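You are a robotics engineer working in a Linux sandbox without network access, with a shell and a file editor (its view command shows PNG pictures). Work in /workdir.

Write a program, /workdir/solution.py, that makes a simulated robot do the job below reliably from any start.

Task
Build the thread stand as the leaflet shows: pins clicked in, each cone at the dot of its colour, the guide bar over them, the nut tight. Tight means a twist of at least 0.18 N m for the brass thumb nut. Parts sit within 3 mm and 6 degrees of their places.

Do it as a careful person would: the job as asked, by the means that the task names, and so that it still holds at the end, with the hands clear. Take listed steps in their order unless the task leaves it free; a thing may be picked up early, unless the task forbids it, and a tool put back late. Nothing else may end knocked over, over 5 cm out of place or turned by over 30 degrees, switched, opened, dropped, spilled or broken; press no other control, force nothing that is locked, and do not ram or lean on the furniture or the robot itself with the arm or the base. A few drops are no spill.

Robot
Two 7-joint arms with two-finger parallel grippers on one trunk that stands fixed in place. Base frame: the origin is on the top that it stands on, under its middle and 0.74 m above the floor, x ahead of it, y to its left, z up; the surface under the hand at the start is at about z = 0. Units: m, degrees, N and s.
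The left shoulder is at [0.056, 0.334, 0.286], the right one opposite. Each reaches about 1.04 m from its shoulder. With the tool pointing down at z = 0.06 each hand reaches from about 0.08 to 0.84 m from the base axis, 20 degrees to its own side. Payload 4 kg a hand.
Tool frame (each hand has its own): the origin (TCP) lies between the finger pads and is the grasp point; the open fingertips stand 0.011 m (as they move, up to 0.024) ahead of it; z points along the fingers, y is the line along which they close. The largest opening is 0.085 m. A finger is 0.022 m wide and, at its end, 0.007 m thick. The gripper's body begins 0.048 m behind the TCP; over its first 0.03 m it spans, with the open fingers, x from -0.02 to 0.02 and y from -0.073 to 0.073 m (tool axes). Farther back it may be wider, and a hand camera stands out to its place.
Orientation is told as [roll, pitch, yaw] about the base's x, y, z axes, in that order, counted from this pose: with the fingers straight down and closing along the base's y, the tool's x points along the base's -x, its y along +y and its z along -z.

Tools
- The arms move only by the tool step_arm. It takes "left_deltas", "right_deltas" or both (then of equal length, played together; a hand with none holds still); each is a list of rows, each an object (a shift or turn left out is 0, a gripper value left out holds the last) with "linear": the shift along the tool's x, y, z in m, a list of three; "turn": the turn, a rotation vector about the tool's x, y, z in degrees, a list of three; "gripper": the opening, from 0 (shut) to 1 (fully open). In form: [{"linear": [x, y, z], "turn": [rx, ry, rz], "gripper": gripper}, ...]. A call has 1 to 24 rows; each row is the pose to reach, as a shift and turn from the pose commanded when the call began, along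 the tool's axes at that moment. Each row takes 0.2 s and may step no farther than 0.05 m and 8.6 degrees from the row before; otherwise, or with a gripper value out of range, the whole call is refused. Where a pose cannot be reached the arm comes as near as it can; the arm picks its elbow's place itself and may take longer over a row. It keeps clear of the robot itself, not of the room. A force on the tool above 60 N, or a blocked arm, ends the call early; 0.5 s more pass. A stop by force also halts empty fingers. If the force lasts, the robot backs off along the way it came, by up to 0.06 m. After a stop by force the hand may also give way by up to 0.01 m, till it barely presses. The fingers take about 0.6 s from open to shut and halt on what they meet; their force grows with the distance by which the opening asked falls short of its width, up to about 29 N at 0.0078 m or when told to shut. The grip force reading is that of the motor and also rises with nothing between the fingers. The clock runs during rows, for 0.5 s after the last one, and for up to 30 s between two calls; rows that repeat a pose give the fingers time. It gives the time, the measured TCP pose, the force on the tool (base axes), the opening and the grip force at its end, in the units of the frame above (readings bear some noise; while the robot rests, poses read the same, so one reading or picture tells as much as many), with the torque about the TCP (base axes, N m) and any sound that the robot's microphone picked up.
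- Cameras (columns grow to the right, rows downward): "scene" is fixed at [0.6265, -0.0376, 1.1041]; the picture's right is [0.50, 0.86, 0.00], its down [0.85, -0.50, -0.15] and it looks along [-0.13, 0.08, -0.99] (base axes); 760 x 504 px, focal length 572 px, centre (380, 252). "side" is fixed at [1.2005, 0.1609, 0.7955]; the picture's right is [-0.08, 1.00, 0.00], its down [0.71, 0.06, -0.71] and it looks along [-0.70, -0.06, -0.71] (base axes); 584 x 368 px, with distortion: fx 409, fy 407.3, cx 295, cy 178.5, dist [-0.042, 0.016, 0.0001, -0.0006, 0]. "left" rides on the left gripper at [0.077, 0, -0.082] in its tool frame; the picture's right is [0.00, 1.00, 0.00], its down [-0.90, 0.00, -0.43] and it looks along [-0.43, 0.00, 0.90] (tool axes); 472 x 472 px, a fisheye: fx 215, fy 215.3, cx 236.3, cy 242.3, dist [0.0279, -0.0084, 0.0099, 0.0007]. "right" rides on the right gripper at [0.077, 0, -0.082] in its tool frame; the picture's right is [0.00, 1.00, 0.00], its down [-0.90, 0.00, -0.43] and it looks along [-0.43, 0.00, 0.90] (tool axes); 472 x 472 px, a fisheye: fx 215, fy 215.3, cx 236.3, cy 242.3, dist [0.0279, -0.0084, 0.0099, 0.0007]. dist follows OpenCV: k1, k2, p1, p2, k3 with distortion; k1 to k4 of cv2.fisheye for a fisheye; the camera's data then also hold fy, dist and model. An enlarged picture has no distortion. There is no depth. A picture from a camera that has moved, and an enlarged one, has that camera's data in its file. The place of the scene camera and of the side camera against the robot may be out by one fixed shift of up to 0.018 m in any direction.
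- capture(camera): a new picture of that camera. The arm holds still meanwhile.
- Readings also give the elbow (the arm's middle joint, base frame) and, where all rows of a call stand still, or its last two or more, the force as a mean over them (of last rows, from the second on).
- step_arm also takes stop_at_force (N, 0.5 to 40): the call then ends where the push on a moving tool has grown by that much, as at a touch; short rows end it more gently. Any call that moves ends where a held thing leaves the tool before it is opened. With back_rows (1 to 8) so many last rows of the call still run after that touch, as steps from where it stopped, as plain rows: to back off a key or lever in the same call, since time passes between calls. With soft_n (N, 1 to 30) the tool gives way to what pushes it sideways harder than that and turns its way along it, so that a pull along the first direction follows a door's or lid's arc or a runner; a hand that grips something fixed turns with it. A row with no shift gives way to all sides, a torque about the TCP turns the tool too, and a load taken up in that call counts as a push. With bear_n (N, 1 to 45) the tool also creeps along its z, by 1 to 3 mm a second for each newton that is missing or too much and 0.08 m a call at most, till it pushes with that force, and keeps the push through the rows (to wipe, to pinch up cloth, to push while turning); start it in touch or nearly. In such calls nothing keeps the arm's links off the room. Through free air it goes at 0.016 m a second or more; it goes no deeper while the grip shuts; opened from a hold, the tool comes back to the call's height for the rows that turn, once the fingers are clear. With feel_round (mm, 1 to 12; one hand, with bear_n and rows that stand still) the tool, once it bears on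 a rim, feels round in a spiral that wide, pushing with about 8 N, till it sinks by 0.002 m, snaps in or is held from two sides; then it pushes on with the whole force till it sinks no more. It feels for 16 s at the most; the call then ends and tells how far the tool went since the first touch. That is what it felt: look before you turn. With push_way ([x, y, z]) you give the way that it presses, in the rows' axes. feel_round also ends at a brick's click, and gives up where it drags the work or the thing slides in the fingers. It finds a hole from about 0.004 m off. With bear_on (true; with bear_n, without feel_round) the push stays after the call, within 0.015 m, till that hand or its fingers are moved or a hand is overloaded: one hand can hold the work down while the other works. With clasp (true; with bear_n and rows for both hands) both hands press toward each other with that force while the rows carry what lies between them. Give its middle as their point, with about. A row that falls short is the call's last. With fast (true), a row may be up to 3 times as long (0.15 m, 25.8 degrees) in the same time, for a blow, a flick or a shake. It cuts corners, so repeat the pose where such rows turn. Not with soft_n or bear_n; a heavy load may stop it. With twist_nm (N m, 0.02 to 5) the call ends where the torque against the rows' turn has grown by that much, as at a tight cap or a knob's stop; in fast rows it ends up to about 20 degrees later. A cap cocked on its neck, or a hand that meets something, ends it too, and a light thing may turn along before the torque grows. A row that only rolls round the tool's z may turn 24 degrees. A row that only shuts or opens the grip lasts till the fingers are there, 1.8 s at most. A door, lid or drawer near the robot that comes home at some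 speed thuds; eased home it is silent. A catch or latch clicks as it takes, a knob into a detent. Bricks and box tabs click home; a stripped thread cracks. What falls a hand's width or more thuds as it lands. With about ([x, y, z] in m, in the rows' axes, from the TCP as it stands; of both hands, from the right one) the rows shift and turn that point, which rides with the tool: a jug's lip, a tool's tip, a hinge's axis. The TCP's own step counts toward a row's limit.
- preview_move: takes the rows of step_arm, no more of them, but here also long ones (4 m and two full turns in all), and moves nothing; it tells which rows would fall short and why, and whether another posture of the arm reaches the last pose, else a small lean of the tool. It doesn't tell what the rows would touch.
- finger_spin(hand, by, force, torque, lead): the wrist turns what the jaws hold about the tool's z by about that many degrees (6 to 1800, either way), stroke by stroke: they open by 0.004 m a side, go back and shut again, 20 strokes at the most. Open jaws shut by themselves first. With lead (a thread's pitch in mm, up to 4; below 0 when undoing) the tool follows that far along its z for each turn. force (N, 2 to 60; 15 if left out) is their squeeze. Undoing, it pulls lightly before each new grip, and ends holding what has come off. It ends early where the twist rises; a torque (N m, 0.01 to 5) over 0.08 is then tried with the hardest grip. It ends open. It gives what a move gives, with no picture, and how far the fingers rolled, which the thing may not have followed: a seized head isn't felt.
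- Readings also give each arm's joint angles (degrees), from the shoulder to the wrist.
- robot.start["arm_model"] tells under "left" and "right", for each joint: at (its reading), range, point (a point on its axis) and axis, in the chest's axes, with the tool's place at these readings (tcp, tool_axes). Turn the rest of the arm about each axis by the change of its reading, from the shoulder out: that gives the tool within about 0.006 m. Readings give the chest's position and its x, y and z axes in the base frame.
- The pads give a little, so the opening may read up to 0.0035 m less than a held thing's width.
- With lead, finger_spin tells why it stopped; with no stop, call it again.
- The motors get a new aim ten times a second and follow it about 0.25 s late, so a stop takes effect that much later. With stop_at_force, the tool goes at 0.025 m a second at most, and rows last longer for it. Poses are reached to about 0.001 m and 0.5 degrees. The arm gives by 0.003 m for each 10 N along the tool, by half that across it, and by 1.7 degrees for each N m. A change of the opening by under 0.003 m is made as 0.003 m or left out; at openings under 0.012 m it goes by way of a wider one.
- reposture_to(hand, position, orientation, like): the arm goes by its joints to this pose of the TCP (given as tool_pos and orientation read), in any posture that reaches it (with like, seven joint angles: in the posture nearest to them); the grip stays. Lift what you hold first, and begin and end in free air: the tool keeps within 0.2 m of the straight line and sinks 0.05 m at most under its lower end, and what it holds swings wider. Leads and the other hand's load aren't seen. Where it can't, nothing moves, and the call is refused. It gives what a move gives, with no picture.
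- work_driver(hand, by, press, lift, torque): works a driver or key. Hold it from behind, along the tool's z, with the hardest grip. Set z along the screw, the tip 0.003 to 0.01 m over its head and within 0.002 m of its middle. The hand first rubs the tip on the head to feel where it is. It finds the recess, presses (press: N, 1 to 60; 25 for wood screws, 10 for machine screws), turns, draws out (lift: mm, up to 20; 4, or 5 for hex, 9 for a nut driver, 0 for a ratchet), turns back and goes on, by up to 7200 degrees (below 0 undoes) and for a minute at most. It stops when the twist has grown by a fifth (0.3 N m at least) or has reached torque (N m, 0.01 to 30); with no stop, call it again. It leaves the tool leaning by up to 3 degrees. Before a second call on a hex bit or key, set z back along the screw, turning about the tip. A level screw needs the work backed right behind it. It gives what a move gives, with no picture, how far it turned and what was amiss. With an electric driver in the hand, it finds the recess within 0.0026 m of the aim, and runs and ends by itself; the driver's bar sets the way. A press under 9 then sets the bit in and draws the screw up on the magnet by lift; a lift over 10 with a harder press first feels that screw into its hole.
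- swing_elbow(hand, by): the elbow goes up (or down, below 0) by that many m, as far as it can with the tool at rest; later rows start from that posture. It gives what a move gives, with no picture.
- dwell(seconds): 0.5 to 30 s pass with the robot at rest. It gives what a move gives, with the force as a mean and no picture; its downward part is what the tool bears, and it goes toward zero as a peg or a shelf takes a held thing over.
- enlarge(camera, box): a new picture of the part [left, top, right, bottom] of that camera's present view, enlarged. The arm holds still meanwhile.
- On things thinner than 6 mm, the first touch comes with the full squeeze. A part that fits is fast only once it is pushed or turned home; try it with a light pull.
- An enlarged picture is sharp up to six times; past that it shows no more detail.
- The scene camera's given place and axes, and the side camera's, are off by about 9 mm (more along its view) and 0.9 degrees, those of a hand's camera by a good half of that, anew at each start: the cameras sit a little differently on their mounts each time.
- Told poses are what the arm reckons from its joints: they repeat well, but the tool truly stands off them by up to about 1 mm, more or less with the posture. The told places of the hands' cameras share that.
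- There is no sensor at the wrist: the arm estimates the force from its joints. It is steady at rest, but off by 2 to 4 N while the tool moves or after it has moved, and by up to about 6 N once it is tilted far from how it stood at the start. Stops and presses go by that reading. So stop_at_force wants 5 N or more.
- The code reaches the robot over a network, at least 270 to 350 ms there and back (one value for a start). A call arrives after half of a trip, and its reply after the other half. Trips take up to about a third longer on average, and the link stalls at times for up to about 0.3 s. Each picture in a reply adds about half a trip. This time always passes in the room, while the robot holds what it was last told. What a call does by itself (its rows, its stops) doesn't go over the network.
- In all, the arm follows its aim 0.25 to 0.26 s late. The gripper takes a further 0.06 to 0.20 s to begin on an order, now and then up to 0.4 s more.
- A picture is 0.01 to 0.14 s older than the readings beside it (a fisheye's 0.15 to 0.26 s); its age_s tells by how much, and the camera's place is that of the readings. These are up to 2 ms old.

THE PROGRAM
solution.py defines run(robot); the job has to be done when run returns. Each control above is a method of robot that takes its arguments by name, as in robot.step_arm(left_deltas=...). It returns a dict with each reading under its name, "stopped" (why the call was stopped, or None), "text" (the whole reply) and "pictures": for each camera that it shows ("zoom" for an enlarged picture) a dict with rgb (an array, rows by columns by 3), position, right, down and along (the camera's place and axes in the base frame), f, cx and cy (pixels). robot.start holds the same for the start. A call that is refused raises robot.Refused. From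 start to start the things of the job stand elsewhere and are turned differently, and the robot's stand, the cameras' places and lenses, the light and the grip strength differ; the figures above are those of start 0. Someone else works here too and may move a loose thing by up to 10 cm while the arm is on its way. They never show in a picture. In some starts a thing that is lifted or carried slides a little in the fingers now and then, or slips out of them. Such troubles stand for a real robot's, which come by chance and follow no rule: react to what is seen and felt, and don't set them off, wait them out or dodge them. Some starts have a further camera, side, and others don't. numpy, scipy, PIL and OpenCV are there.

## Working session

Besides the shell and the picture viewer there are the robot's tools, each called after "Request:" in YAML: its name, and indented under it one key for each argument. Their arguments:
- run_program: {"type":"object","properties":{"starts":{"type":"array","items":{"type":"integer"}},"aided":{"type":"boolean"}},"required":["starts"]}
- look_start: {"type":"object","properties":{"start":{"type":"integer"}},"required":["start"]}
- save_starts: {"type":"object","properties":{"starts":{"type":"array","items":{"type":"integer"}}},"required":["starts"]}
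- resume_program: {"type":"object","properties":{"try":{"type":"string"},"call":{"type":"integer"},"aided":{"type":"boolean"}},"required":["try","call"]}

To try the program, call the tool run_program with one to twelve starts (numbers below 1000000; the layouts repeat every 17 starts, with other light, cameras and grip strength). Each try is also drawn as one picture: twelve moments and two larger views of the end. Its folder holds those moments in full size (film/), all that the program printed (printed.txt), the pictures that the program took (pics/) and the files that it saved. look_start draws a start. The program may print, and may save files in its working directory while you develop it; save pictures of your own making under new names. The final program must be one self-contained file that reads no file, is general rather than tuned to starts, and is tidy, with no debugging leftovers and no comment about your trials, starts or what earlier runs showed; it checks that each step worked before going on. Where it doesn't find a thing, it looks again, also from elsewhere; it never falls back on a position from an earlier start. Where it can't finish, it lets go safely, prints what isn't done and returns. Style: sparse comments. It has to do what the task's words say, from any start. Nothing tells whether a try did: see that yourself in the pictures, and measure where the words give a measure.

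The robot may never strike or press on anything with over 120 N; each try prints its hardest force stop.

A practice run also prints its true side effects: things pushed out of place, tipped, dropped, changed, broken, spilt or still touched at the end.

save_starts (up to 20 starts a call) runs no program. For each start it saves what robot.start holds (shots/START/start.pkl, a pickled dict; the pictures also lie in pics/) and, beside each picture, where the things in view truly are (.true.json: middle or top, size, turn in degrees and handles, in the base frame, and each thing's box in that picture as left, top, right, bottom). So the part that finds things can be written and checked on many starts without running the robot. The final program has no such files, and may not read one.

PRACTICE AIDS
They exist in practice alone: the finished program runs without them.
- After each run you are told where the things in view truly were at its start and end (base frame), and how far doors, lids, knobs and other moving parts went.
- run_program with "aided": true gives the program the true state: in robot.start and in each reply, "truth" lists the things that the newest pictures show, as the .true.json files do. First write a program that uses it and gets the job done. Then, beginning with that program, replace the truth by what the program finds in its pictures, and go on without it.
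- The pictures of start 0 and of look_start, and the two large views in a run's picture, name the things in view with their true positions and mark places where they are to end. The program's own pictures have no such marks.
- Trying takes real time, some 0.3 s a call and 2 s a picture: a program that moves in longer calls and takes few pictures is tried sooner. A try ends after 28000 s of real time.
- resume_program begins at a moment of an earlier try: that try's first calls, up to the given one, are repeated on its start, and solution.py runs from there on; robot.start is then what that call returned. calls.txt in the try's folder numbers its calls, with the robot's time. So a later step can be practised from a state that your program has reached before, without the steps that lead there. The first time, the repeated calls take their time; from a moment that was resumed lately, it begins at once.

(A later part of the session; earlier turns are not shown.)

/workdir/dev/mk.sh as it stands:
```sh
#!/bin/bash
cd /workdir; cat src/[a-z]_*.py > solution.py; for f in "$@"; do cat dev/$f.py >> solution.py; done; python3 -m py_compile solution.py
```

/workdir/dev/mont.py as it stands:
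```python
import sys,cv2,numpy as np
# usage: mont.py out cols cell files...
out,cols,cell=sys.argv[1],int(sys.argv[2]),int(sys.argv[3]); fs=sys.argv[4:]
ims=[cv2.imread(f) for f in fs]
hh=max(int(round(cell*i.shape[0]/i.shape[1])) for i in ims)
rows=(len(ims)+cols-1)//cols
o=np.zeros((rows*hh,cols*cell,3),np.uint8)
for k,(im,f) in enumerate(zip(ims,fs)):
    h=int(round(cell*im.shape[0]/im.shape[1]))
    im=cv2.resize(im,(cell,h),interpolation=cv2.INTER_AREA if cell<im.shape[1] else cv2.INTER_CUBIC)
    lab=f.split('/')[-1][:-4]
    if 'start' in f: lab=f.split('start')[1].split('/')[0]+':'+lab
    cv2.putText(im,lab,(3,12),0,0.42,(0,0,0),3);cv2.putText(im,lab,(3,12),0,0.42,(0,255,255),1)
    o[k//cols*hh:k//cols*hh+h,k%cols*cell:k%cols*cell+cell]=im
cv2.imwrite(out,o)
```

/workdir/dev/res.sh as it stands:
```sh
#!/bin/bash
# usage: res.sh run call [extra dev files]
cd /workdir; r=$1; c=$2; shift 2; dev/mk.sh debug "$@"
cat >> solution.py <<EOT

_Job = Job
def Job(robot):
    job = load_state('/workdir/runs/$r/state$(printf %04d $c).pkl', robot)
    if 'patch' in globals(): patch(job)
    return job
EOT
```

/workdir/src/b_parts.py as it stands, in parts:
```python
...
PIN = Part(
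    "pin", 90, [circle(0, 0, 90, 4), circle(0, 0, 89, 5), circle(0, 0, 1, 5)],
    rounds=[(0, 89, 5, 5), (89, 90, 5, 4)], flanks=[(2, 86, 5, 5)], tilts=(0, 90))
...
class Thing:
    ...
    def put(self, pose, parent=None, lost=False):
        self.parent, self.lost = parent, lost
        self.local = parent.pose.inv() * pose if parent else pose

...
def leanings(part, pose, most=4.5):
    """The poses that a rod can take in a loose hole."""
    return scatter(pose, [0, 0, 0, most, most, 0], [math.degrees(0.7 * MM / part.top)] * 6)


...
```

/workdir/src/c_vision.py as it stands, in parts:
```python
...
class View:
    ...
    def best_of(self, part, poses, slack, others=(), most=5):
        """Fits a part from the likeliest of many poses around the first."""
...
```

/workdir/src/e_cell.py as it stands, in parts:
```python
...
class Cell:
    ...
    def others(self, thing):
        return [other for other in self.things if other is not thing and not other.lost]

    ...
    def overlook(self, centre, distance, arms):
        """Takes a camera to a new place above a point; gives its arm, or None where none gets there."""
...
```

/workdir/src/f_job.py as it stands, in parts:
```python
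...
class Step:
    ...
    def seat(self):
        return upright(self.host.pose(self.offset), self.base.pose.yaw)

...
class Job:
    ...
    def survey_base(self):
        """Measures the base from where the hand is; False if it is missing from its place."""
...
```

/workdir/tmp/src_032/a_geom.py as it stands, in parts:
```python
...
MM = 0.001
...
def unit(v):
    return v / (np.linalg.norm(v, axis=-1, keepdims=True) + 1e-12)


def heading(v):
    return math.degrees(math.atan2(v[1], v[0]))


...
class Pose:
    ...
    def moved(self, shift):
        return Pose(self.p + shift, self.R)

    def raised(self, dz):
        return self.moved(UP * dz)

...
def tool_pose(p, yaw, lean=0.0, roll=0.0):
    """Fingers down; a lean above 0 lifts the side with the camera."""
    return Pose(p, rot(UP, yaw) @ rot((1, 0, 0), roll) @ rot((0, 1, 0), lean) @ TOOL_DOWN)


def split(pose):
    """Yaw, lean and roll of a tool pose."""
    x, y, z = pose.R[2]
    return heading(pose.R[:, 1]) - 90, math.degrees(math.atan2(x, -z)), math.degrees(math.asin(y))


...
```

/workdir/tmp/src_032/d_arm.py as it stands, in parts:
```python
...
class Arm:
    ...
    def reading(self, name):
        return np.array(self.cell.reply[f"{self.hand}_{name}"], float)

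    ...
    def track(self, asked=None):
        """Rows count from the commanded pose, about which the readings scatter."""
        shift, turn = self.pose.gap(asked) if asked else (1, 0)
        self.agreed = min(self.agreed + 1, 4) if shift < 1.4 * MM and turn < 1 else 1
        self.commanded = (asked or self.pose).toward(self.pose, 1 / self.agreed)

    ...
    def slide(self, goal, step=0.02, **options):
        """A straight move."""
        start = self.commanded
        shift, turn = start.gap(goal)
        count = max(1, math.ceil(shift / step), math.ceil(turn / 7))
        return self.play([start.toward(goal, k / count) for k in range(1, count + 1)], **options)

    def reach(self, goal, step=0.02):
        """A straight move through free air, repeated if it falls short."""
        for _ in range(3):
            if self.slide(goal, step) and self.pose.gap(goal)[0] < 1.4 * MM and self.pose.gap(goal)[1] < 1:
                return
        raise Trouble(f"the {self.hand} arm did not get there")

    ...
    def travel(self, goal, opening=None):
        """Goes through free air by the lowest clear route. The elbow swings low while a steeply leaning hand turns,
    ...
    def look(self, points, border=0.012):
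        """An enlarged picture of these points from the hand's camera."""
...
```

```bash
cd /workdir && a=runs/036_start56; b=runs/036_start49; python3 dev/mont.py tmp/m.png 3 480 $a/v053*seen* $a/v056*seen* $a/v059*seen* $b/v052*seen* $b/v055*seen* $b/v061*seen*; sed -n '/^4[2-9] /,/^54 /p' $a/log.txt | cut -c1-210; sed -n '/^41 /,/^53 /p' $b/log.txt | cut -c1-210 | head -20
```

```text
42 128s     fit_base fit base [0.19 0.01 0.11] [ 0.    0.   -0.01] sup 0.92 seen 0.95
  c 43 step_arm l 1  [0.4297, 0.1432, 0.1445] [-0.3, -0.4, 119.1] F [0.1, 0.4, -2.0] Tz 0.11 o 0.0099 41 q 25 26 -3 106 3 48 32 
  c 44 step_arm l 5 {'stop_at_force': 10} [0.4295, 0.1427, 0.1227] [-0.2, -0.2, 119.1] F [-0.5, -0.4, 1.4] Tz -0.01 o 0.0099 41 q 26 28 -2 108 2 44 32 
  c 45 step_arm l 2 {'stop_at_force': 9} [0.4297, 0.1435, 0.1168] [-0.2, -0.2, 119.1] F [-0.6, -0.3, 0.1] Tz 0.03 o 0.0099 41 q 26 28 -2 109 2 43 32 
  c 46 step_arm l 6 {'stop_at_force': 9} [0.4291, 0.1428, 0.1098] [-0.3, -0.4, 119.1] F [0.9, 0.1, 1.2] Tz 0.15 o 0.0099 41 q 26 29 -2 109 2 42 32 
  c 47 step_arm l 3 {'stop_at_force': 10} [0.4302, 0.1418, 0.1032] [-0.2, -0.1, 119.1] F [-1.2, 0.2, 10.2] Tz 0.09 o 0.0099 41 q 26 30 -2 109 2 41 32 
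47 138s   entered [ 1.21 -1.37  3.17] 0.1 F [-1.2  0.2 10.2]
48 138s     fit_base fit base [0.52 0.22 0.25] [0.   0.   0.08] sup 0.95 seen 0.63
  c 49 step_arm l 5 {'bear_n': 18} [0.4309, 0.1414, 0.0993] [-0.2, 0.0, 119.0] F [-2.7, 0.9, 18.3] Tz 0.06 o 0.0099 41 q 25 30 -2 109 2 40 32 ['heard: snap']
  c 50 step_arm l 2  [0.4307, 0.1414, 0.0993] [-0.1, 0.0, 119.0] F [0.1, -0.5, 1.5] Tz 0.1 o 0.0323 0 q 25 30 -2 109 2 40 32 
  c 51 step_arm l 5  [0.4291, 0.1426, 0.1717] [-0.2, 0.1, 119.0] F [0.2, -0.2, -1.7] Tz -0.02 o 0.0323 0 q 25 23 -3 105 2 52 33 
  c 52 step_arm l 1  [0.4306, 0.1413, 0.1788] [-0.2, 0.0, 119.0] F [-0.6, 0.5, -0.8] Tz 0.13 o 0.0323 0 q 25 23 -3 104 2 54 33 
53 146s     seen_in_seat best_of pin [-0.1  -0.11 -6.58] [ 0.04  0.24 -0.  ] sup 0.76 seen 0.67
53 146s   UNSEEN
  c 54 step_arm l 13  [0.4455, 0.1642, 0.2321] [0.1, 22.1, 53.2] F [1.1, -0.5, -0.7] Tz -0.06 o 0.0853 0 q -7 28 -24 91 -10 72 116 
55 150s     fit_base fit base [-0.06 -0.06  0.2 ] [ 0.    0.   -0.09] sup 0.98 seen 0.83
56 150s     seen_in_seat best_of pin [-0.01  0.   -0.  ] [-0.01 -0.02  0.  ] sup 0.02 seen 0.65
56 150s   UNSEEN
  c 57 step_arm l 24  [0.406, 0.132, 0.2326] [0.0, 21.9, -156.8] F [0.0, -0.8, -1.4] Tz 0.12 o 0.0853 0 q 66 12 25 114 20 48 -78 
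58 157s     fit_base fit base [-0.23  0.41 -0.2 ] [0.   0.   0.05] sup 0.98 seen 0.83
59 157s     seen_in_seat best_of pin [ 0.04  0.03 -3.04] [-0.14  0.17 -0.  ] sup 0.08 seen 0.65
59 157s   UNSEEN
59 157s !! TROUBLE in inspect the pin is not in its seat
59 157s -> recover pin
  c 60 step_arm l 2  [0.406, 0.1321, 0.2325] [0.0, 21.9, -156.9] F [-0.1, -0.8, -1.4] Tz 0.12 o 0.0853 0 q 66 12 25 114 20 48 -78 
  c 61 step_arm l 5  [0.4065, 0.1321, 0.3128] [0.0, 21.9, -156.9] F [0.5, -1.3, -2.2] Tz 0.05 o 0.0853 0 q 67 6 24 104 20 63 -74 
61 162s -> seek pin 
  c 62 step_arm l 17  [0.4277, 0.1559, 0.385] [0.2, 22.0, 103.2] F [-0.5, -1.8, -1.2] Tz 0.05 o 0.0853 0 q 56 5 51 93 -26 78 76 
  c 63 step_arm l 1  [0.4259, 0.1552, 0.3847] [0.2, 22.1, 103.2] F [0.5, -1.0, -0.4] Tz 0.02 o 0.0853 0 q 56 5 51 93 -25 78 76 
64 167s     finds best_of pin [-0.09 -0.18 -0.  ] [ 1.84  0.84 -0.  ] sup 0.8 seen 1.0
64 167s     finds best_of pin [0. 0. 0.] [0. 0. 0.] sup 0.0 seen 0.0
64 167s     spot pin [430.47 139.37  20.  ] tilt 0 dz 0.2 sup 0.85 seen 1.0 
64 167s     spot pin [430.54 139.18  20.  ] tilt 0 dz 0.2 sup 0.8 seen 1.0 
64 167s     spot pin lying nothing
64 167s   at pin [429.24 143.11   6.68] 179 tilt 0
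65 167s     seen_in_seat best_of pin [ 0.04  0.01 -6.  ] [-0.02  0.08  0.  ] sup 0.03 seen 0.65
65 167s   UNSEEN
  c 66 step_arm l 10  [0.4445, 0.165, 0.2316] [-0.1, 21.8, 53.4] F [0.9, -0.9, 1.9] Tz 0.03 o 0.0853 0 q 34 28 38 94 -34 81 140 
  c 67 swing_elb l 0 {'by': 0.3} [0.4442, 0.165, 0.2315] [0.0, 21.8, 53.3] F [1.0, -0.7, 0.4] Tz -0.01 o 0.0853 0 q 27 27 27 93 -30 78 136 ['left hand out of reach, approached as far as the arm can: row 1']
  c 68 step_arm l 1  [0.4444, 0.1641, 0.2324] [0.0, 21.8, 53.3] F [0.9, 0.2, 0.1] Tz 0.03 o 0.0853 0 q 27 27 27 93 -30 78 135 
69 179s     fit_base fit base [ 0.23 -0.38 -0.1 ] [ 0.    0.   -0.01] sup 0.98 seen 0.83
70 179s     seen_in_seat best_of pin [ 0.01  0.01 -5.94] [-0.04  0.06 -0.  ] sup 0.04 seen 0.65
70 179s   UNSEEN
  c 71 step_arm l 24  [0.4064, 0.132, 0.2324] [-0.1, 22.0, -157.2] F [0.5, -0.7, -0.7] Tz 0.11 o 0.0853 0 q 105 28 84 115 -16 47 -39 
  c 72 swing_elb l 0 {'by': 0.3} [0.4059, 0.1322, 0.2322] [-0.1, 22.0, -157.2] F [-0.1, -1.8, -1.6] Tz 0.0 o 0.0853 0 q 90 15 55 115 9 46 -65 ['left hand out of reach, approached as far as the arm can: row 1']
  c 73 step_arm l 1  [0.4059, 0.1321, 0.2321] [-0.1, 22.0, -156.7] F [0.1, -1.6, -1.5] Tz 0.05 o 0.0853 0 q 90 16 56 115 9 46 -66 
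74 190s     fit_base fit base [-0.25  0.2   0.03] [0.   0.   0.04] sup 0.98 seen 0.83
75 190s     seen_in_seat best_of pin [-0.   -0.01 -3.  ] [ 0.02 -0.   -0.  ] sup 0.04 seen 0.65
75 190s   UNSEEN
75 190s !! TROUBLE in inspect the pin is not in its seat
75 190s -> recover pin
  c 76 step_arm l 2  [0.4059, 0.1321, 0.232] [-0.1, 22.0, -156.7] F [0.2, -1.6, -1.6] Tz 0.04 o 0.0853 0 q 90 16 56 115 9 46 -66 
  c 77 step_arm l 5  [0.4056, 0.1323, 0.312] [-0.1, 22.0, -156.8] F [-0.8, -0.4, -1.9] Tz 0.06 o 0.0853 0 q 94 8 56 105 15 61 -68 
77 194s -> seek pin 
  c 78 step_arm l 17  [0.4258, 0.1562, 0.3846] [0.0, 22.2, 103.1] F [1.0, -1.6, -0.9] Tz -0.07 o 0.0853 0 q 124 -31 78 94 18 74 33 
  c 79 swing_elb l 0 {'by': 0.3} [0.426, 0.1559, 0.3843] [0.0, 22.2, 103.2] F [1.1, -1.1, -0.8] Tz 0.03 o 0.0853 0 q 120 -12 99 94 -7 72 58 ['left hand out of reach, approached as far as the arm can: row 1']
  c 80 step_arm l 1  [0.4258, 0.1561, 0.3854] [0.0, 22.2, 103.2] F [1.0, -0.5, -0.5] Tz 0.05 o 0.0853 0 q 120 -12 98 93 -7 72 58 
81 202s     finds best_of pin [-0.09 -0.05  0.  ] [ 1.81  0.84 -0.  ] sup 0.85 seen 1.0
81 202s     finds best_of pin [0. 0. 0.] [0. 0. 0.] sup 0.0 seen 0.0
81 202s     spot pin [430.68 139.36  20.  ] tilt 0 dz 0.2 sup 0.75 seen 1.0 
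81 202s     spot pin [430.66 139.39  20.  ] tilt 0 dz 0.1 sup 0.75 seen 1.0 
81 202s     spot pin lying nothing
81 202s   at pin [429.22 142.97   6.61] 179 tilt 0
82 202s     seen_in_seat best_of pin [-0.03 -0.01 -3.02] [ 0.03 -0.11  0.  ] sup 0.03 seen 0.65
82 202s   UNSEEN
  c 83 step_arm l 10  [0.4452, 0.1639, 0.2318] [0.2, 22.2, 52.9] F [1.6, -0.2, -0.6] Tz 0.17 o 0.0853 0 q 146 -44 108 93 20 73 88 
  c 84 swing_elb l 0 {'by': 0.3} [0.4451, 0.164, 0.2319] [0.1, 22.2, 53.0] F [-0.2, -0.6, -0.3] Tz 0.01 o 0.0853 0 q 167 -28 152 93 -8 72 116 ['left hand out of reach, approached as far as the arm can: row 1']
  c 85 step_arm l 1  [0.4444, 0.164, 0.2327] [0.0, 21.9, 53.3] F [0.9, 0.7, -0.4] Tz 0.12 o 0.0853 0 q 167 -28 152 93 -8 71 116 
86 215s     fit_base fit base [ 0.14 -0.24  0.29] [ 0.    0.   -0.09] sup 0.98 seen 0.83
87 215s     seen_in_seat best_of pin [-0.04 -0.01 -0.14] [ 0.06 -0.17  0.  ] sup 0.04 seen 0.65
87 215s   UNSEEN
  c 88 step_arm l 24  [0.4053, 0.1321, 0.2326] [0.0, 21.9, -157.0] F [1.4, 0.2, -0.3] Tz 0.09 o 0.0853 0 q 175 -18 121 115 44 58 -100 
  c 89 swing_elb l 0 {'by': 0.3} [0.4053, 0.1322, 0.2326] [0.0, 21.9, -157.0] F [1.4, 0.1, -0.2] Tz 0.06 o 0.0853 0 q 175 -18 121 115 44 58 -100 ['left hand out of reach, approached as far as the arm can: row 1
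  c 90 step_arm l 1  [0.4055, 0.1321, 0.2314] [0.0, 21.9, -157.0] F [1.3, -0.3, -0.5] Tz 0.18 o 0.0853 0 q 174 -18 119 115 45 59 -101 
91 225s     fit_base fit base [ 0.11  0.45 -0.02] [0.   0.   0.04] sup 0.98 seen 0.83
92 225s     seen_in_seat best_of pin [ 0.01 -0.02 -3.03] [-0.    0.07 -0.  ] sup 0.04 seen 0.65
92 225s   UNSEEN
92 225s !! TROUBLE in inspect the pin is not in its seat
92 225s -> recover pin
  c 93 step_arm l 2  [0.4055, 0.132, 0.2314] [0.0, 21.9, -157.0] F [1.4, -0.3, -0.5] Tz 0.18 o 0.0853 0 q 174 -18 119 115 45 59 -101 
  c 94 step_arm l 4  [0.4053, 0.1315, 0.3116] [-0.2, 22.0, -156.7] F [0.1, -1.1, -1.5] Tz 0.17 o 0.0853 0 q 161 -15 103 105 39 72 -92 
94 230s -> seek pin 
  c 95 step_arm l 17  [0.4258, 0.1556, 0.3844] [0.0, 21.8, 103.1] F [0.9, 0.2, -0.8] Tz -0.04 o 0.0853 0 q 138 -52 58 93 45 91 5 
  c 96 swing_elb l 0 {'by': 0.3} [0.4262, 0.1558, 0.3853] [0.0, 21.8, 103.2] F [0.2, -0.1, -1.1] Tz -0.04 o 0.0853 0 q 123 -9 105 93 -10 73 62 ['left hand out of reach, approached as far as the arm can: row 1']
  c 97 step_arm l 1  [0.4263, 0.156, 0.3851] [0.0, 21.8, 103.2] F [0.2, -0.2, -1.1] Tz -0.03 o 0.0853 0 q 123 -10 105 93 -10 73 62 
98 238s     finds best_of pin [-0.07 -0.05  0.  ] [ 1.81  0.85 -0.  ] sup 0.8 seen 1.0
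98 238s     finds best_of pin [0. 0. 0.] [0. 0. 0.] sup 0.0 seen 0.0
98 238s     spot pin [430.72 139.54  20.  ] tilt 0 dz 0.2 sup 0.85 seen 1.0 
98 238s     spot pin [430.68 139.58  20.  ] tilt 0 dz 0.2 sup 0.8 seen 1.0 
98 238s     spot pin lying nothing
98 238s   at pin [429.47 143.12   6.88] 179 tilt 0
99 238s     seen_in_seat best_of pin [-0.   -0.02 -6.06] [ 0.1  -0.03  0.  ] sup 0.05 seen 0.65
99 238s   UNSEEN
  c 100 step_arm l 10  [0.4461, 0.1636, 0.2317] [-0.2, 22.2, 53.1] F [1.2, -0.4, 0.7] Tz 0.03 o 0.0853 0 q 147 -42 110 94 18 72 90 
  c 101 swing_elb l 0 {'by': 0.3} [0.4454, 0.1633, 0.2317] [-0.2, 22.2, 53.2] F [1.5, -0.8, -0.8] Tz -0.07 o 0.0853 0 q 165 -28 148 93 -7 71 115 ['left hand out of reach, approached as far as the arm can: row 1
  c 102 step_arm l 1  [0.4451, 0.1651, 0.2325] [0.0, 21.7, 53.3] F [1.7, -0.3, 0.2] Tz -0.01 o 0.0853 0 q 164 -28 146 93 -5 71 113 
103 251s     fit_base fit base [ 0.03 -0.4   0.22] [ 0.    0.   -0.05] sup 0.98 seen 0.83
104 251s     seen_in_seat best_of pin [ 0.    0.01 -5.96] [-0.02  0.03 -0.  ] sup 0.04 seen 0.65
104 251s   UNSEEN
  c 105 step_arm l 24  [0.4061, 0.1323, 0.2326] [0.1, 22.2, -157.1] F [0.4, -0.2, -1.1] Tz 0.11 o 0.0853 0 q 175 -17 121 115 44 58 -100 
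  c 106 swing_elb l 0 {'by': 0.3} [0.4061, 0.1324, 0.2326] [0.1, 22.2, -157.1] F [0.4, -0.2, -1.1] Tz 0.11 o 0.0853 0 q 175 -17 121 115 44 58 -100 ['left hand out of reach, approached as far as the arm can: row
  c 107 step_arm l 1  [0.4048, 0.1317, 0.2324] [0.1, 21.7, -156.6] F [0.5, -0.7, -0.9] Tz 0.03 o 0.0853 0 q 174 -18 120 115 44 59 -101 
108 261s     fit_base fit base [ 0.11  0.28 -0.16] [0.   0.   0.05] sup 0.98 seen 0.83
109 261s     seen_in_seat best_of pin [ 0.02 -0.03 -6.03] [0.2 0.1 0. ] sup 0.11 seen 0.65
109 261s   UNSEEN
109 261s !! TROUBLE in inspect the pin is not in its seat
109 261s -> recover pin
  c 110 step_arm l 2  [0.4048, 0.1317, 0.2325] [0.1, 21.7, -156.6] F [0.5, -0.8, -1.0] Tz 0.03 o 0.0853 0 q 174 -18 120 115 44 59 -101 
  c 111 step_arm l 5  [0.4042, 0.1314, 0.3118] [-0.1, 21.7, -156.7] F [-0.1, -2.1, -1.7] Tz 0.22 o 0.0853 0 q 160 -15 103 105 38 72 -92 
111 266s -> seek pin 
  c 112 step_arm l 17  [0.427, 0.1557, 0.3848] [0.0, 21.8, 103.1] F [0.3, -2.0, -1.0] Tz 0.02 o 0.0853 0 q 138 -52 59 93 44 91 6 
  c 113 swing_elb l 0 {'by': 0.3} [0.4266, 0.1557, 0.3847] [0.0, 21.8, 103.1] F [-0.2, 0.4, -0.5] Tz 0.07 o 0.0853 0 q 124 -10 105 93 -10 73 61 ['left hand out of reach, approached as far as the arm can: row 1'
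  c 114 step_arm l 1  [0.4264, 0.1556, 0.3856] [-0.1, 22.3, 103.1] F [0.1, 0.5, -0.5] Tz 0.02 o 0.0853 0 q 122 -10 104 93 -10 73 62 
115 275s     finds best_of pin [-0.04 -0.13 -0.  ] [ 1.83  0.85 -0.  ] sup 0.8 seen 1.0
115 275s     finds best_of pin [0. 0. 0.] [0. 0. 0.] sup 0.0 seen 0.0
115 275s     spot pin [430.64 139.19  20.  ] tilt 0 dz 0.2 sup 0.75 seen 1.0 
115 275s     spot pin [430.62 139.25  20.  ] tilt 0 dz 0.1 sup 0.75 seen 1.0 
115 275s     spot pin lying nothing
115 275s   at pin [429.61 142.99   6.93] 179 tilt 0
116 275s     seen_in_seat best_of pin [-0.04 -0.02 -6.04] [ 0.09 -0.16  0.  ] sup 0.07 seen 0.65
116 275s   UNSEEN
  c 117 step_arm l 10  [0.4449, 0.1635, 0.2316] [0.2, 22.2, 53.2] F [1.4, 0.1, 1.3] Tz -0.01 o 0.0853 0 q 147 -42 111 94 18 72 90 
  c 118 swing_elb l 0 {'by': 0.3} [0.4451, 0.1638, 0.2318] [0.1, 22.2, 53.3] F [1.7, 0.7, 0.0] Tz 0.14 o 0.0853 0 q 167 -28 152 93 -8 72 116 ['left hand out of reach, approached as far as the arm can: row 1']
  c 119 step_arm l 1  [0.4459, 0.1642, 0.2327] [-0.1, 21.7, 53.2] F [0.9, -0.1, 0.1] Tz 0.12 o 0.0853 0 q 167 -28 152 93 -8 71 116 
120 288s     fit_base fit base [ 0.02 -0.29 -0.04] [ 0.    0.   -0.04] sup 0.97 seen 0.83
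121 288s     seen_in_seat best_of pin [-0.01  0.01 -6.  ] [-0.01 -0.02  0.  ] sup 0.04 seen 0.65
121 288s   UNSEEN
  c 122 step_arm l 24  [0.4056, 0.1322, 0.2324] [0.1, 21.9, -157.0] F [-0.5, -1.0, -1.4] Tz 0.11 o 0.0853 0 q 175 -17 121 115 44 58 -99 
  c 123 swing_elb l 0 {'by': 0.3} [0.4056, 0.1324, 0.2325] [0.1, 21.9, -157.0] F [-0.6, -1.1, -1.2] Tz 0.12 o 0.0853 0 q 175 -17 122 115 44 58 -99 ['left hand out of reach, approached as far as the arm can: row
  c 124 step_arm l 1  [0.4048, 0.1319, 0.2317] [0.1, 21.9, -157.1] F [0.1, -0.4, -1.1] Tz -0.02 o 0.0853 0 q 174 -18 120 115 44 58 -100 
125 298s     fit_base fit base [-0.03 -0.06  0.08] [0.   0.   0.07] sup 0.98 seen 0.84
126 298s     seen_in_seat best_of pin [ 0.02 -0.   -6.03] [-0.06  0.1   0.  ] sup 0.1 seen 0.65
126 298s   UNSEEN
126 298s !! TROUBLE in inspect the pin is not in its seat
126 298s -> recover pin
  c 127 step_arm l 2  [0.405, 0.1321, 0.2317] [0.1, 21.9, -157.0] F [0.0, -0.5, -1.2] Tz 0.01 o 0.0853 0 q 174 -18 120 115 44 58 -100 
  c 128 step_arm l 4  [0.405, 0.1318, 0.3122] [0.2, 21.9, -157.0] F [-0.9, -1.4, -1.1] Tz 0.13 o 0.0853 0 q 160 -14 103 105 38 71 -91 
128 302s -> seek pin 
  c 129 step_arm l 17  [0.4264, 0.1549, 0.3849] [-0.2, 21.8, 103.3] F [0.2, -1.4, -0.4] Tz 0.23 o 0.0853 0 q 138 -52 59 93 44 90 5 
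  c 130 swing_elb l 0 {'by': 0.3} [0.4262, 0.1547, 0.3848] [-0.1, 21.8, 103.4] F [1.0, 0.5, -0.9] Tz -0.07 o 0.0853 0 q 127 -7 112 93 -13 74 64 ['left hand out of reach, approached as far as the arm can: row 1'
  c 131 step_arm l 1  [0.4269, 0.1551, 0.3853] [0.0, 21.8, 102.9] F [0.5, 0.4, -0.1] Tz 0.07 o 0.0853 0 q 128 -8 111 93 -12 74 64 
132 311s     finds best_of pin [0.06 0.05 0.01] [1.34 0.89 0.  ] sup 0.85 seen 1.0
132 311s     finds best_of pin [0. 0. 0.] [0. 0. 0.] sup 0.0 seen 0.0
132 311s     spot pin [430.48 139.39  20.  ] tilt 0 dz 0.2 sup 0.75 seen 1.0 
132 311s     spot pin [430.48 139.42  20.  ] tilt 0 dz 0.1 sup 0.75 seen 1.0 
132 311s     spot pin lying nothing
132 311s   at pin [429.6  142.68   6.97] 179 tilt 0
133 311s     seen_in_seat best_of pin [ 0.02  0.02 -5.98] [-0.08  0.05 -0.  ] sup 0.07 seen 0.65
133 311s   UNSEEN
  c 134 step_arm l 10  [0.4458, 0.1638, 0.2321] [0.2, 22.0, 53.1] F [1.2, 0.3, 2.5] Tz 0.02 o 0.0853 0 q 148 -40 115 93 14 72 94 
  c 135 swing_elb l 0 {'by': 0.3} [0.4455, 0.1637, 0.2323] [0.1, 22.0, 53.2] F [0.9, -0.2, 0.4] Tz -0.02 o 0.0853 0 q 169 -27 154 93 -9 72 117 ['left hand out of reach, approached as far as the arm can: row 1']
  c 136 step_arm l 1  [0.4448, 0.1644, 0.2317] [-0.2, 22.2, 53.1] F [0.6, 0.2, 0.4] Tz -0.06 o 0.0853 0 q 168 -27 153 93 -9 71 117 
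137 325s     fit_base fit base [ 0.16 -0.03 -0.06] [ 0.    0.   -0.07] sup 0.98 seen 0.83
138 325s     seen_in_seat best_of pin [-0.02  0.02 -5.92] [-0.07 -0.08 -0.  ] sup 0.05 seen 0.65
138 325s   UNSEEN
  c 139 step_arm l 24  [0.4058, 0.1323, 0.2326] [0.1, 22.2, -156.9] F [-0.2, -0.2, 0.3] Tz -0.04 o 0.0853 0 q 175 -18 121 115 44 58 -100 
  c 140 swing_elb l 0 {'by': 0.3} [0.4058, 0.1323, 0.2326] [0.1, 22.2, -156.9] F [-0.1, -0.3, 0.3] Tz -0.02 o 0.0853 0 q 175 -18 121 115 44 58 -100 ['left hand out of reach, approached as far as the arm can: ro
  c 141 step_arm l 1  [0.4058, 0.1324, 0.2319] [0.1, 22.1, -156.8] F [0.2, -0.5, 0.0] Tz 0.09 o 0.0853 0 q 174 -18 119 115 45 59 -101 
142 335s     fit_base fit base [-0.13  0.52 -0.02] [0.   0.   0.04] sup 0.98 seen 0.83
143 335s     seen_in_seat best_of pin [ 0.03 -0.02 -6.07] [0.02 0.13 0.  ] sup 0.1 seen 0.65
143 335s   UNSEEN
143 335s !! TROUBLE in inspect the pin is not in its seat
143 335s -> recover pin
  c 144 step_arm l 2  [0.4058, 0.1323, 0.2319] [0.1, 22.2, -156.9] F [0.2, -0.5, -0.1] Tz 0.1 o 0.0853 0 q 174 -18 119 115 45 59 -101 
  c 145 step_arm l 4  [0.4058, 0.1323, 0.312] [0.2, 22.2, -156.8] F [-0.8, -1.8, -1.3] Tz 0.16 o 0.0853 0 q 160 -14 103 105 38 71 -92 
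145 339s -> seek pin 
  c 146 step_arm l 17  [0.4269, 0.1557, 0.3852] [0.0, 22.0, 103.3] F [0.6, 0.5, -0.3] Tz 0.07 o 0.0853 0 q 138 -52 58 93 45 91 5 
  c 147 swing_elb l 0 {'by': 0.3} [0.4268, 0.1552, 0.3848] [0.1, 21.9, 103.3] F [0.7, -0.2, -0.3] Tz 0.05 o 0.0853 0 q 126 -8 110 93 -12 74 63 ['left hand out of reach, approached as far as the arm can: row 1']
  c 148 step_arm l 1  [0.4268, 0.1553, 0.3847] [0.2, 21.9, 103.3] F [0.8, 0.1, -0.4] Tz 0.04 o 0.0853 0 q 126 -9 109 93 -12 74 63 
149 348s     finds best_of pin [ 0.06 -0.1  -0.  ] [1.82 0.88 0.  ] sup 0.75 seen 1.0
149 348s     finds best_of pin [0. 0. 0.] [0. 0. 0.] sup 0.0 seen 0.0
149 348s     spot pin [430.67 139.12  20.  ] tilt 0 dz 0.1 sup 0.75 seen 1.0 
149 348s     spot pin [431.6  139.82  20.  ] tilt 0 dz 0.1 sup 0.65 seen 1.0 
149 348s     spot pin lying nothing
149 348s   at pin [429.63 143.14   6.89] 179 tilt 0
150 348s     seen_in_seat best_of pin [ 0.03  0.02 -5.98] [-0.07  0.14 -0.  ] sup 0.06 seen 0.65
150 348s   UNSEEN
  c 151 step_arm l 10  [0.4456, 0.1643, 0.2331] [0.0, 22.1, 53.1] F [2.4, 1.2, 1.9] Tz 0.02 o 0.0853 0 q 148 -40 113 93 16 72 92 
  c 152 swing_elb l 0 {'by': 0.3} [0.4453, 0.1644, 0.2331] [0.0, 22.1, 53.2] F [2.3, 0.5, 1.3] Tz -0.02 o 0.0853 0 q 162 -29 144 93 -4 71 112 ['left hand out of reach, approached as far as the arm can: row 1']
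  c 153 step_arm l 1  [0.4451, 0.1643, 0.2315] [0.0, 22.1, 53.2] F [1.8, 0.6, 1.3] Tz 0.08 o 0.0853 0 q 162 -29 144 93 -4 71 112 
154 361s     fit_base fit base [ 0.11 -0.34  0.08] [ 0.    0.   -0.03] sup 0.98 seen 0.83
155 361s     seen_in_seat best_of pin [0.01 0.03 0.05] [-0.1   0.06 -0.  ] sup 0.04 seen 0.65
155 361s   UNSEEN
  c 156 step_arm l 24  [0.4056, 0.1324, 0.2319] [0.2, 22.0, -157.2] F [1.5, 0.4, -0.7] Tz -0.01 o 0.0853 0 q 175 -17 121 115 44 58 -100 
  c 157 swing_elb l 0 {'by': 0.3} [0.4056, 0.1325, 0.232] [0.2, 22.1, -157.2] F [1.5, 0.4, -0.6] Tz -0.02 o 0.0853 0 q 175 -17 121 115 44 58 -100 ['left hand out of reach, approached as far as the arm can: row 
  c 158 step_arm l 1  [0.4056, 0.1324, 0.2321] [-0.4, 22.0, -156.9] F [0.9, -0.1, -0.8] Tz -0.13 o 0.0853 0 q 175 -18 120 114 45 59 -101 
159 371s     fit_base fit base [-0.15  0.19 -0.12] [0.   0.   0.04] sup 0.98 seen 0.84
160 371s     seen_in_seat best_of pin [-0.   -0.02 -0.  ] [ 0.02 -0.   -0.  ] sup 0.02 seen 0.65
160 371s   UNSEEN
160 371s !! TROUBLE in inspect the pin is not in its seat
160 371s -> recover pin
  c 161 step_arm l 2  [0.4056, 0.1323, 0.2322] [-0.4, 22.0, -156.9] F [1.0, -0.1, -0.8] Tz -0.12 o 0.0853 0 q 175 -18 120 114 45 59 -101 
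  c 162 step_arm l 4  [0.4058, 0.1318, 0.313] [-0.3, 22.0, -156.9] F [1.3, -2.7, -1.9] Tz 0.27 o 0.0853 0 q 161 -15 104 105 39 72 -92 
162 375s -> seek pin 
  c 163 step_arm l 17  [0.4267, 0.1557, 0.3851] [-0.2, 21.7, 103.3] F [0.0, -0.7, -1.5] Tz 0.18 o 0.0853 0 q 138 -52 59 93 45 90 5 
  c 164 swing_elb l 0 {'by': 0.3} [0.4265, 0.1557, 0.3849] [-0.1, 21.7, 103.4] F [-0.7, 0.2, 0.1] Tz 0.1 o 0.0853 0 q 126 -8 109 93 -12 74 63 ['left hand out of reach, approached as far as the arm can: row 1']
  c 165 step_arm l 1  [0.4264, 0.1557, 0.3848] [-0.2, 22.2, 103.4] F [-0.5, -0.4, 0.3] Tz 0.15 o 0.0853 0 q 124 -8 108 94 -12 73 64 
166 384s     finds best_of pin [0.01 0.   0.01] [1.8  0.87 0.  ] sup 0.9 seen 1.0
166 384s     finds best_of pin [0. 0. 0.] [0. 0. 0.] sup 0.0 seen 0.0
166 384s     spot pin [430.59 139.1   20.  ] tilt 0 dz 0.2 sup 0.8 seen 1.0 
166 384s     spot pin [430.59 139.11  20.  ] tilt 0 dz 0.1 sup 0.8 seen 1.0 
166 384s     spot pin lying nothing
166 384s   at pin [429.59 143.     6.85] 179 tilt 0
167 384s     seen_in_seat best_of pin [ 0.01  0.   -3.  ] [-0.02  0.08 -0.  ] sup 0.06 seen 0.65
167 384s   UNSEEN
  c 168 step_arm l 10  [0.4453, 0.1631, 0.232] [-0.2, 22.1, 53.0] F [1.5, -0.6, 0.1] Tz 0.0 o 0.0853 0 q 148 -41 113 94 16 72 92 
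  c 169 swing_elb l 0 {'by': 0.3} [0.4453, 0.163, 0.2321] [-0.1, 22.1, 53.1] F [1.7, 0.5, -0.6] Tz 0.03 o 0.0853 0 q 175 -26 163 93 -13 72 122 ['left hand out of reach, approached as far as the arm can: row 1']
  c 170 step_arm l 1  [0.4446, 0.1641, 0.2319] [-0.2, 22.1, 53.1] F [1.6, 0.5, 0.3] Tz -0.04 o 0.0853 0 q 175 -26 163 93 -13 72 122 
171 398s     fit_base fit base [-0.03 -0.15  0.08] [ 0.    0.   -0.04] sup 0.97 seen 0.83
172 398s     seen_in_seat best_of pin [-0.    0.   -5.99] [-0.    0.01 -0.  ] sup 0.04 seen 0.65
172 398s   UNSEEN
  c 173 step_arm l 24  [0.4055, 0.133, 0.2324] [0.1, 21.8, -157.2] F [0.3, 0.4, -0.3] Tz 0.01 o 0.0853 0 q 175 -17 122 115 44 58 -99 
  c 174 swing_elb l 0 {'by': 0.3} [0.4055, 0.1332, 0.2324] [0.0, 21.8, -157.2] F [0.4, 0.4, -0.3] Tz 0.02 o 0.0853 0 q 175 -17 122 115 44 58 -99 ['left hand out of reach, approached as far as the arm can: row 1
  c 175 step_arm l 1  [0.4061, 0.1323, 0.2326] [0.0, 21.9, -156.7] F [0.1, 0.7, -0.8] Tz -0.08 o 0.0853 0 q 176 -18 122 115 44 58 -100 
176 408s     fit_base fit base [ 0.18  0.21 -0.1 ] [0.   0.   0.05] sup 0.98 seen 0.83
177 408s     seen_in_seat best_of pin [ 0.04 -0.01 -6.18] [-0.03  0.2  -0.  ] sup 0.06 seen 0.65
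177 408s   UNSEEN
177 408s !! TROUBLE in inspect the pin is not in its seat
177 408s !! TROUBLE in mount the pin could not be fitted
177 408s -> leave
  c 178 step_arm l 2  [0.406, 0.1321, 0.2325] [0.0, 21.8, -156.7] F [0.1, 0.7, -0.8] Tz -0.06 o 0.0853 0 q 176 -18 122 115 44 58 -100 
  c 179 step_arm l 8  [0.4057, 0.1314, 0.4202] [-0.1, 0.1, -156.6] F [0.7, -0.7, -1.1] Tz 0.07 o 0.0853 0 q 160 -22 106 74 22 99 -73 
  c 180 swing_elb l 0 {'by': 0.3} [0.4055, 0.1312, 0.4203] [-0.1, 0.1, -156.6] F [0.4, 0.4, -0.9] Tz -0.04 o 0.0853 0 q 173 -14 134 74 11 96 -61 ['left hand out of reach, approached as far as the arm can: row 1
  c 181 step_arm l 1  [0.4062, 0.1319, 0.4202] [-0.1, 0.1, -156.6] F [0.2, 0.3, -1.1] Tz -0.05 o 0.0853 0 q 173 -14 134 74 11 96 -61 
  c 182 reposture l 0  [0.2897, 0.6577, 0.4396] [0.0, -0.3, -125.2] F [1.3, -1.2, -0.9] Tz 0.03 o 0.0853 0 q -54 13 1 68 0 100 1 
41 122s     fit_base fit base [-0.64  0.08  0.23] [-0.    0.   -0.01] sup 1.0 seen 0.96
  c 42 step_arm l 1  [0.3425, 0.2683, 0.1176] [0.1, -0.3, 167.7] F [-1.3, -0.7, -0.5] Tz -0.04 o 0.0099 20 q 33 17 26 131 -13 35 15 
  c 43 step_arm l 5 {'stop_at_force': 10} [0.3414, 0.2693, 0.0962] [0.1, -0.3, 167.8] F [-3.0, -1.6, -0.6] Tz -0.02 o 0.0099 20 q 30 20 23 133 -16 30 18 
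  c 44 step_arm l 2 {'stop_at_force': 9} [0.3423, 0.2688, 0.0912] [-0.4, -0.3, 167.7] F [-1.7, -2.5, 0.5] Tz 0.11 o 0.0099 20 q 31 21 23 133 -16 29 18 
  c 45 step_arm l 6 {'stop_at_force': 9} [0.3415, 0.2689, 0.0844] [-0.3, -0.4, 167.7] F [-0.4, 0.5, 2.5] Tz 0.13 o 0.0099 20 q 30 22 22 134 -17 27 19 
  c 46 step_arm l 3 {'stop_at_force': 10} [0.3421, 0.2686, 0.0758] [-0.3, -0.3, 167.7] F [0.4, 0.6, -4.2] Tz 0.0 o 0.0099 20 q 29 24 21 134 -18 25 20 ['stopped in row 3 (left hand): FORCE']
46 132s   entered [ 0.48 -0.29  1.41] 0.1 F [ 0.4  0.6 -4.2]
47 132s     fit_base fit base [ 0.1  -0.13  0.06] [-0.    0.   -0.03] sup 1.0 seen 0.76
  c 48 step_arm l 5 {'bear_n': 18} [0.343, 0.2687, 0.0729] [-0.2, 0.0, 167.6] F [-2.2, -1.6, 14.0] Tz 0.07 o 0.0099 20 q 28 24 20 134 -19 24 21 ['heard: snap']
  c 49 step_arm l 2  [0.3429, 0.2687, 0.0729] [-0.2, 0.0, 167.7] F [-0.3, -0.6, -0.1] Tz 0.06 o 0.032 0 q 28 24 20 134 -19 24 21 
  c 50 step_arm l 5  [0.3421, 0.2691, 0.1471] [-0.1, -0.4, 167.7] F [-0.9, -0.5, -1.7] Tz -0.08 o 0.032 0 q 35 12 27 129 -8 41 10 
  c 51 step_arm l 1  [0.3431, 0.2684, 0.1533] [-0.2, 0.1, 167.7] F [-1.5, 0.0, -2.2] Tz -0.15 o 0.032 0 q 35 11 27 128 -7 42 9 
52 139s     seen_in_seat best_of pin [ 0.05 -0.09 -6.07] [0.25 0.17 0.  ] sup 0.77 seen 0.67
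52 139s   UNSEEN
  c 53 step_arm l 17  [0.3508, 0.2941, 0.2322] [0.0, 22.1, 68.2] F [-2.0, 0.7, -1.6] Tz 0.12 o 0.0851 0 q 0 11 15 114 -22 70 137 
54 144s     fit_base fit base [ 0.18 -0.46 -0.24] [-0.   -0.    0.01] sup 0.84 seen 0.82
55 144s     seen_in_seat best_of pin [ 0.02 -0.04 -6.06] [0.15 0.02 0.  ] sup 0.14 seen 0.65
55 144s   UNSEEN
  c 56 step_arm l 24  [0.3425, 0.2507, 0.2316] [-0.2, 22.3, -121.2] F [0.2, -0.6, -0.6] Tz -0.13 o 0.0851 0 q -77 -38 -78 120 -21 58 -51 
  c 57 step_arm l 6  [0.3412, 0.2433, 0.2314] [0.2, 22.0, -92.1] F [-1.7, -0.8, -0.3] Tz -0.19 o 0.0851 0 q -89 -48 -80 112 -27 74 -70 
```

View /workdir/tmp/m.png

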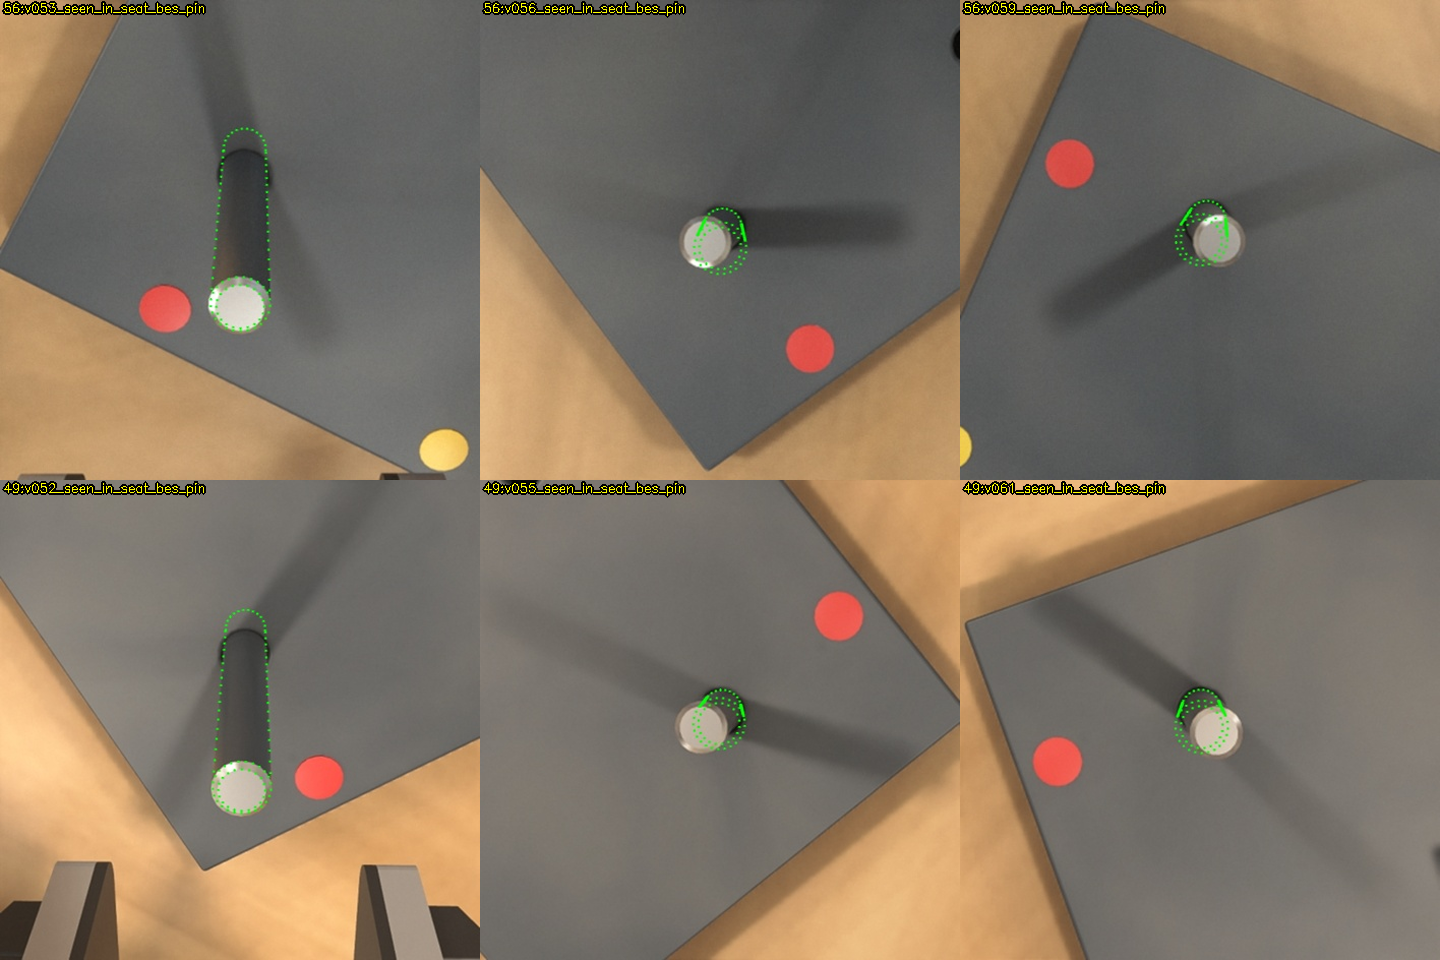

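```bash
cd /workdir && python3 - <<'EOF'
import re,glob,numpy as np
dz=[];ln=[]
for f in sorted(glob.glob('runs/0[23]*/log.txt')):
    t=open(f).read()
    a=[(np.array(m[1].split(),float),float(m[3])) for m in re.finditer(r'seen_in_seat best_of pin \[(.*?)\] \[(.*?)\] sup (\S+)',t)]
    dz+=[x[0][2] for x in a if x[1]>0.55]
    ln+=[np.hypot(*np.array(m[1].split(),float)[:2]) for m in re.finditer(r'survey_host best_of pin \[.*?\] \[(.*?)\]',t)]
print(len(dz),np.histogram(dz,np.arange(-7,7.1,1)))
print(len(ln),np.histogram(ln,np.arange(0,3,.25)))
EOF
cat > dev/x8.py <<'EOF'
def lean_of(job, step):
    arm, cell = job.arm, job.cell
    cell.overlook(step.seat([0, 0, PIN.top]), 0.24, [arm]); job.survey_base()
    view = arm.look(step.thing.points, 0.02)
    fit = view.best_of(PIN, leanings(PIN, step.seat, 4), [0.1 * MM, 0.1 * MM, 0, 0.5, 0.5, 0], cell.others(step.thing), 3)
    off = (fit.pose([0, 0, PIN.top]) - step.seat([0, 0, PIN.top])) * [1, 1, 0]
    print('lean', fit.pose.tilt, off / MM, fit.support)
    return off
def run(robot):
    job = Job(robot); arm = job.arm; job.cell.reply = robot.start; arm.track()
    step = job.steps[0]; step.thing.put(step.seat, job.cell.base); arm.held = None
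    for over in (-1 * MM, 0, 1.5 * MM):
        off = lean_of(job, step)
        pose = max([tool_pose(step.seat([0, 0, 0.085]), heading(off) + t) for t in (90, 270)], key=arm.margin)
        arm.travel(pose.raised(0.04), 0.032); arm.reach(pose)
        room = (arm.opening - 0.01) / 2
        arm.slide(pose.moved(-unit(off) * (room + over)), MM)
        print('pushed', arm.reading('contact_force'), (arm.pose.p - pose.p) / MM, room / MM)
        arm.reach(pose); arm.reach(pose.raised(0.05))
    lean_of(job, step)
EOF
ls runs/036_start56/*.pkl | head -3; dev/res.sh 036_start56 59 x8
```

```text
147 (array([ 2,  0,  2,  3,  4, 20, 82, 31,  2,  1,  0,  0,  0,  0]), array([-7., -6., -5., -4., -3., -2., -1.,  0.,  1.,  2.,  3.,  4.,  5.,
        6.,  7.]))
170 (array([76, 61, 18, 10,  2,  3,  0,  0,  0,  0,  0]), array([0.  , 0.25, 0.5 , 0.75, 1.  , 1.25, 1.5 , 1.75, 2.  , 2.25, 2.5 ,
       2.75]))
runs/036_start56/state0026.pkl
runs/036_start56/state0059.pkl
runs/036_start56/state0075.pkl
```

Request:
resume_program:
  try: "036_start56"
  call: 59

```text
start 56: the program ran to its end; ended at 213 s after 27 calls; force stops 0; side effects: none; picture: runs/037_start56/film.png
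truly, at the start (base frame, m): thread stand base middle [0.352, 0.125, 0.024], turned 179.0 degrees; cone holder middle [0.641, 0.151, 0.025], turned -83.0 degrees; red thread cone middle [0.687, 0.362, 0.053], turned 43.0 degrees; cone holder middle [0.84, 0.355, 0.025], turned -76.0 degrees; yellow thread cone middle [0.503, 0.402, 0.053], turned -136.0 degrees; cone holder middle [0.582, 0.039, 0.025], turned -109.0 degrees; blue thread cone middle [0.495, 0.269, 0.053], turned 24.0 degrees; square mast middle [0.438, -0.101, 0.127], turned 41.0 degrees; thread guide bar middle [0.107, -0.056, 0.019], turned 47.0 degrees; spool pin middle [0.327, -0.197, 0.051], turned 41.0 degrees; spool pin middle [0.363, -0.166, 0.051], turned 41.0 degrees; spool pin middle [0.398, -0.135, 0.051], turned 41.0 degrees; brass thumb nut middle [0.469, -0.038, 0.008], turned -81.0 degrees; black thread cone middle [0.612, 0.279, 0.053], turned 45.0 degrees; pin block middle [0.384, -0.148, 0.013], turned 41.0 degrees; thread stand leaflet middle [0.308, 0.478, 0.133], turned 45.0 degrees
truly, at the end (base frame, m): thread stand base middle [0.352, 0.125, 0.024], turned 179.0 degrees; cone holder middle [0.641, 0.151, 0.025], turned -83.0 degrees; red thread cone middle [0.687, 0.362, 0.053], turned 43.0 degrees; cone holder middle [0.84, 0.355, 0.025], turned -76.0 degrees; yellow thread cone middle [0.503, 0.402, 0.053], turned -136.0 degrees; cone holder middle [0.582, 0.039, 0.025], turned -109.0 degrees; blue thread cone middle [0.495, 0.269, 0.053], turned 24.0 degrees; square mast middle [0.438, -0.101, 0.127], turned 41.0 degrees; thread guide bar middle [0.107, -0.056, 0.019], turned 47.0 degrees; spool pin middle [0.431, 0.143, 0.051], turned 123.0 degrees; spool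 pin middle [0.363, -0.166, 0.051], turned 41.0 degrees; spool pin middle [0.398, -0.135, 0.051], turned 41.0 degrees; brass thumb nut middle [0.469, -0.038, 0.008], turned -81.0 degrees; black thread cone middle [0.612, 0.279, 0.053], turned 45.0 degrees; thread stand leaflet middle [0.312, 0.476, 0.133], turned 46.0 degrees; pin block middle [0.384, -0.148, 0.013], turned 41.0 degrees
lean 2.0330427161288815 [ 1.69 -2.71 -0.  ] 0.9372903648138158
pushed [ 0.7 -1.5 -1.2] [-5.4   8.64  0.08] 11.15
lean 0.6626206434442137 [ 0.55 -0.89 -0.  ] 0.9532865212416388
pushed [ 2.  -3.2 -1.5] [-5.56  9.84  0.45] 11.4
lean 0.012881308662936495 [-0.01 -0.02 -0.  ] 0.9526067335621591
pushed [-0.3 -1.2 -0.3] [ 5.43 10.7  -0.11] 11.049999999999997
lean 0.8183326268374973 [ 0.72  1.06 -0.  ] 0.9405171337358863
```

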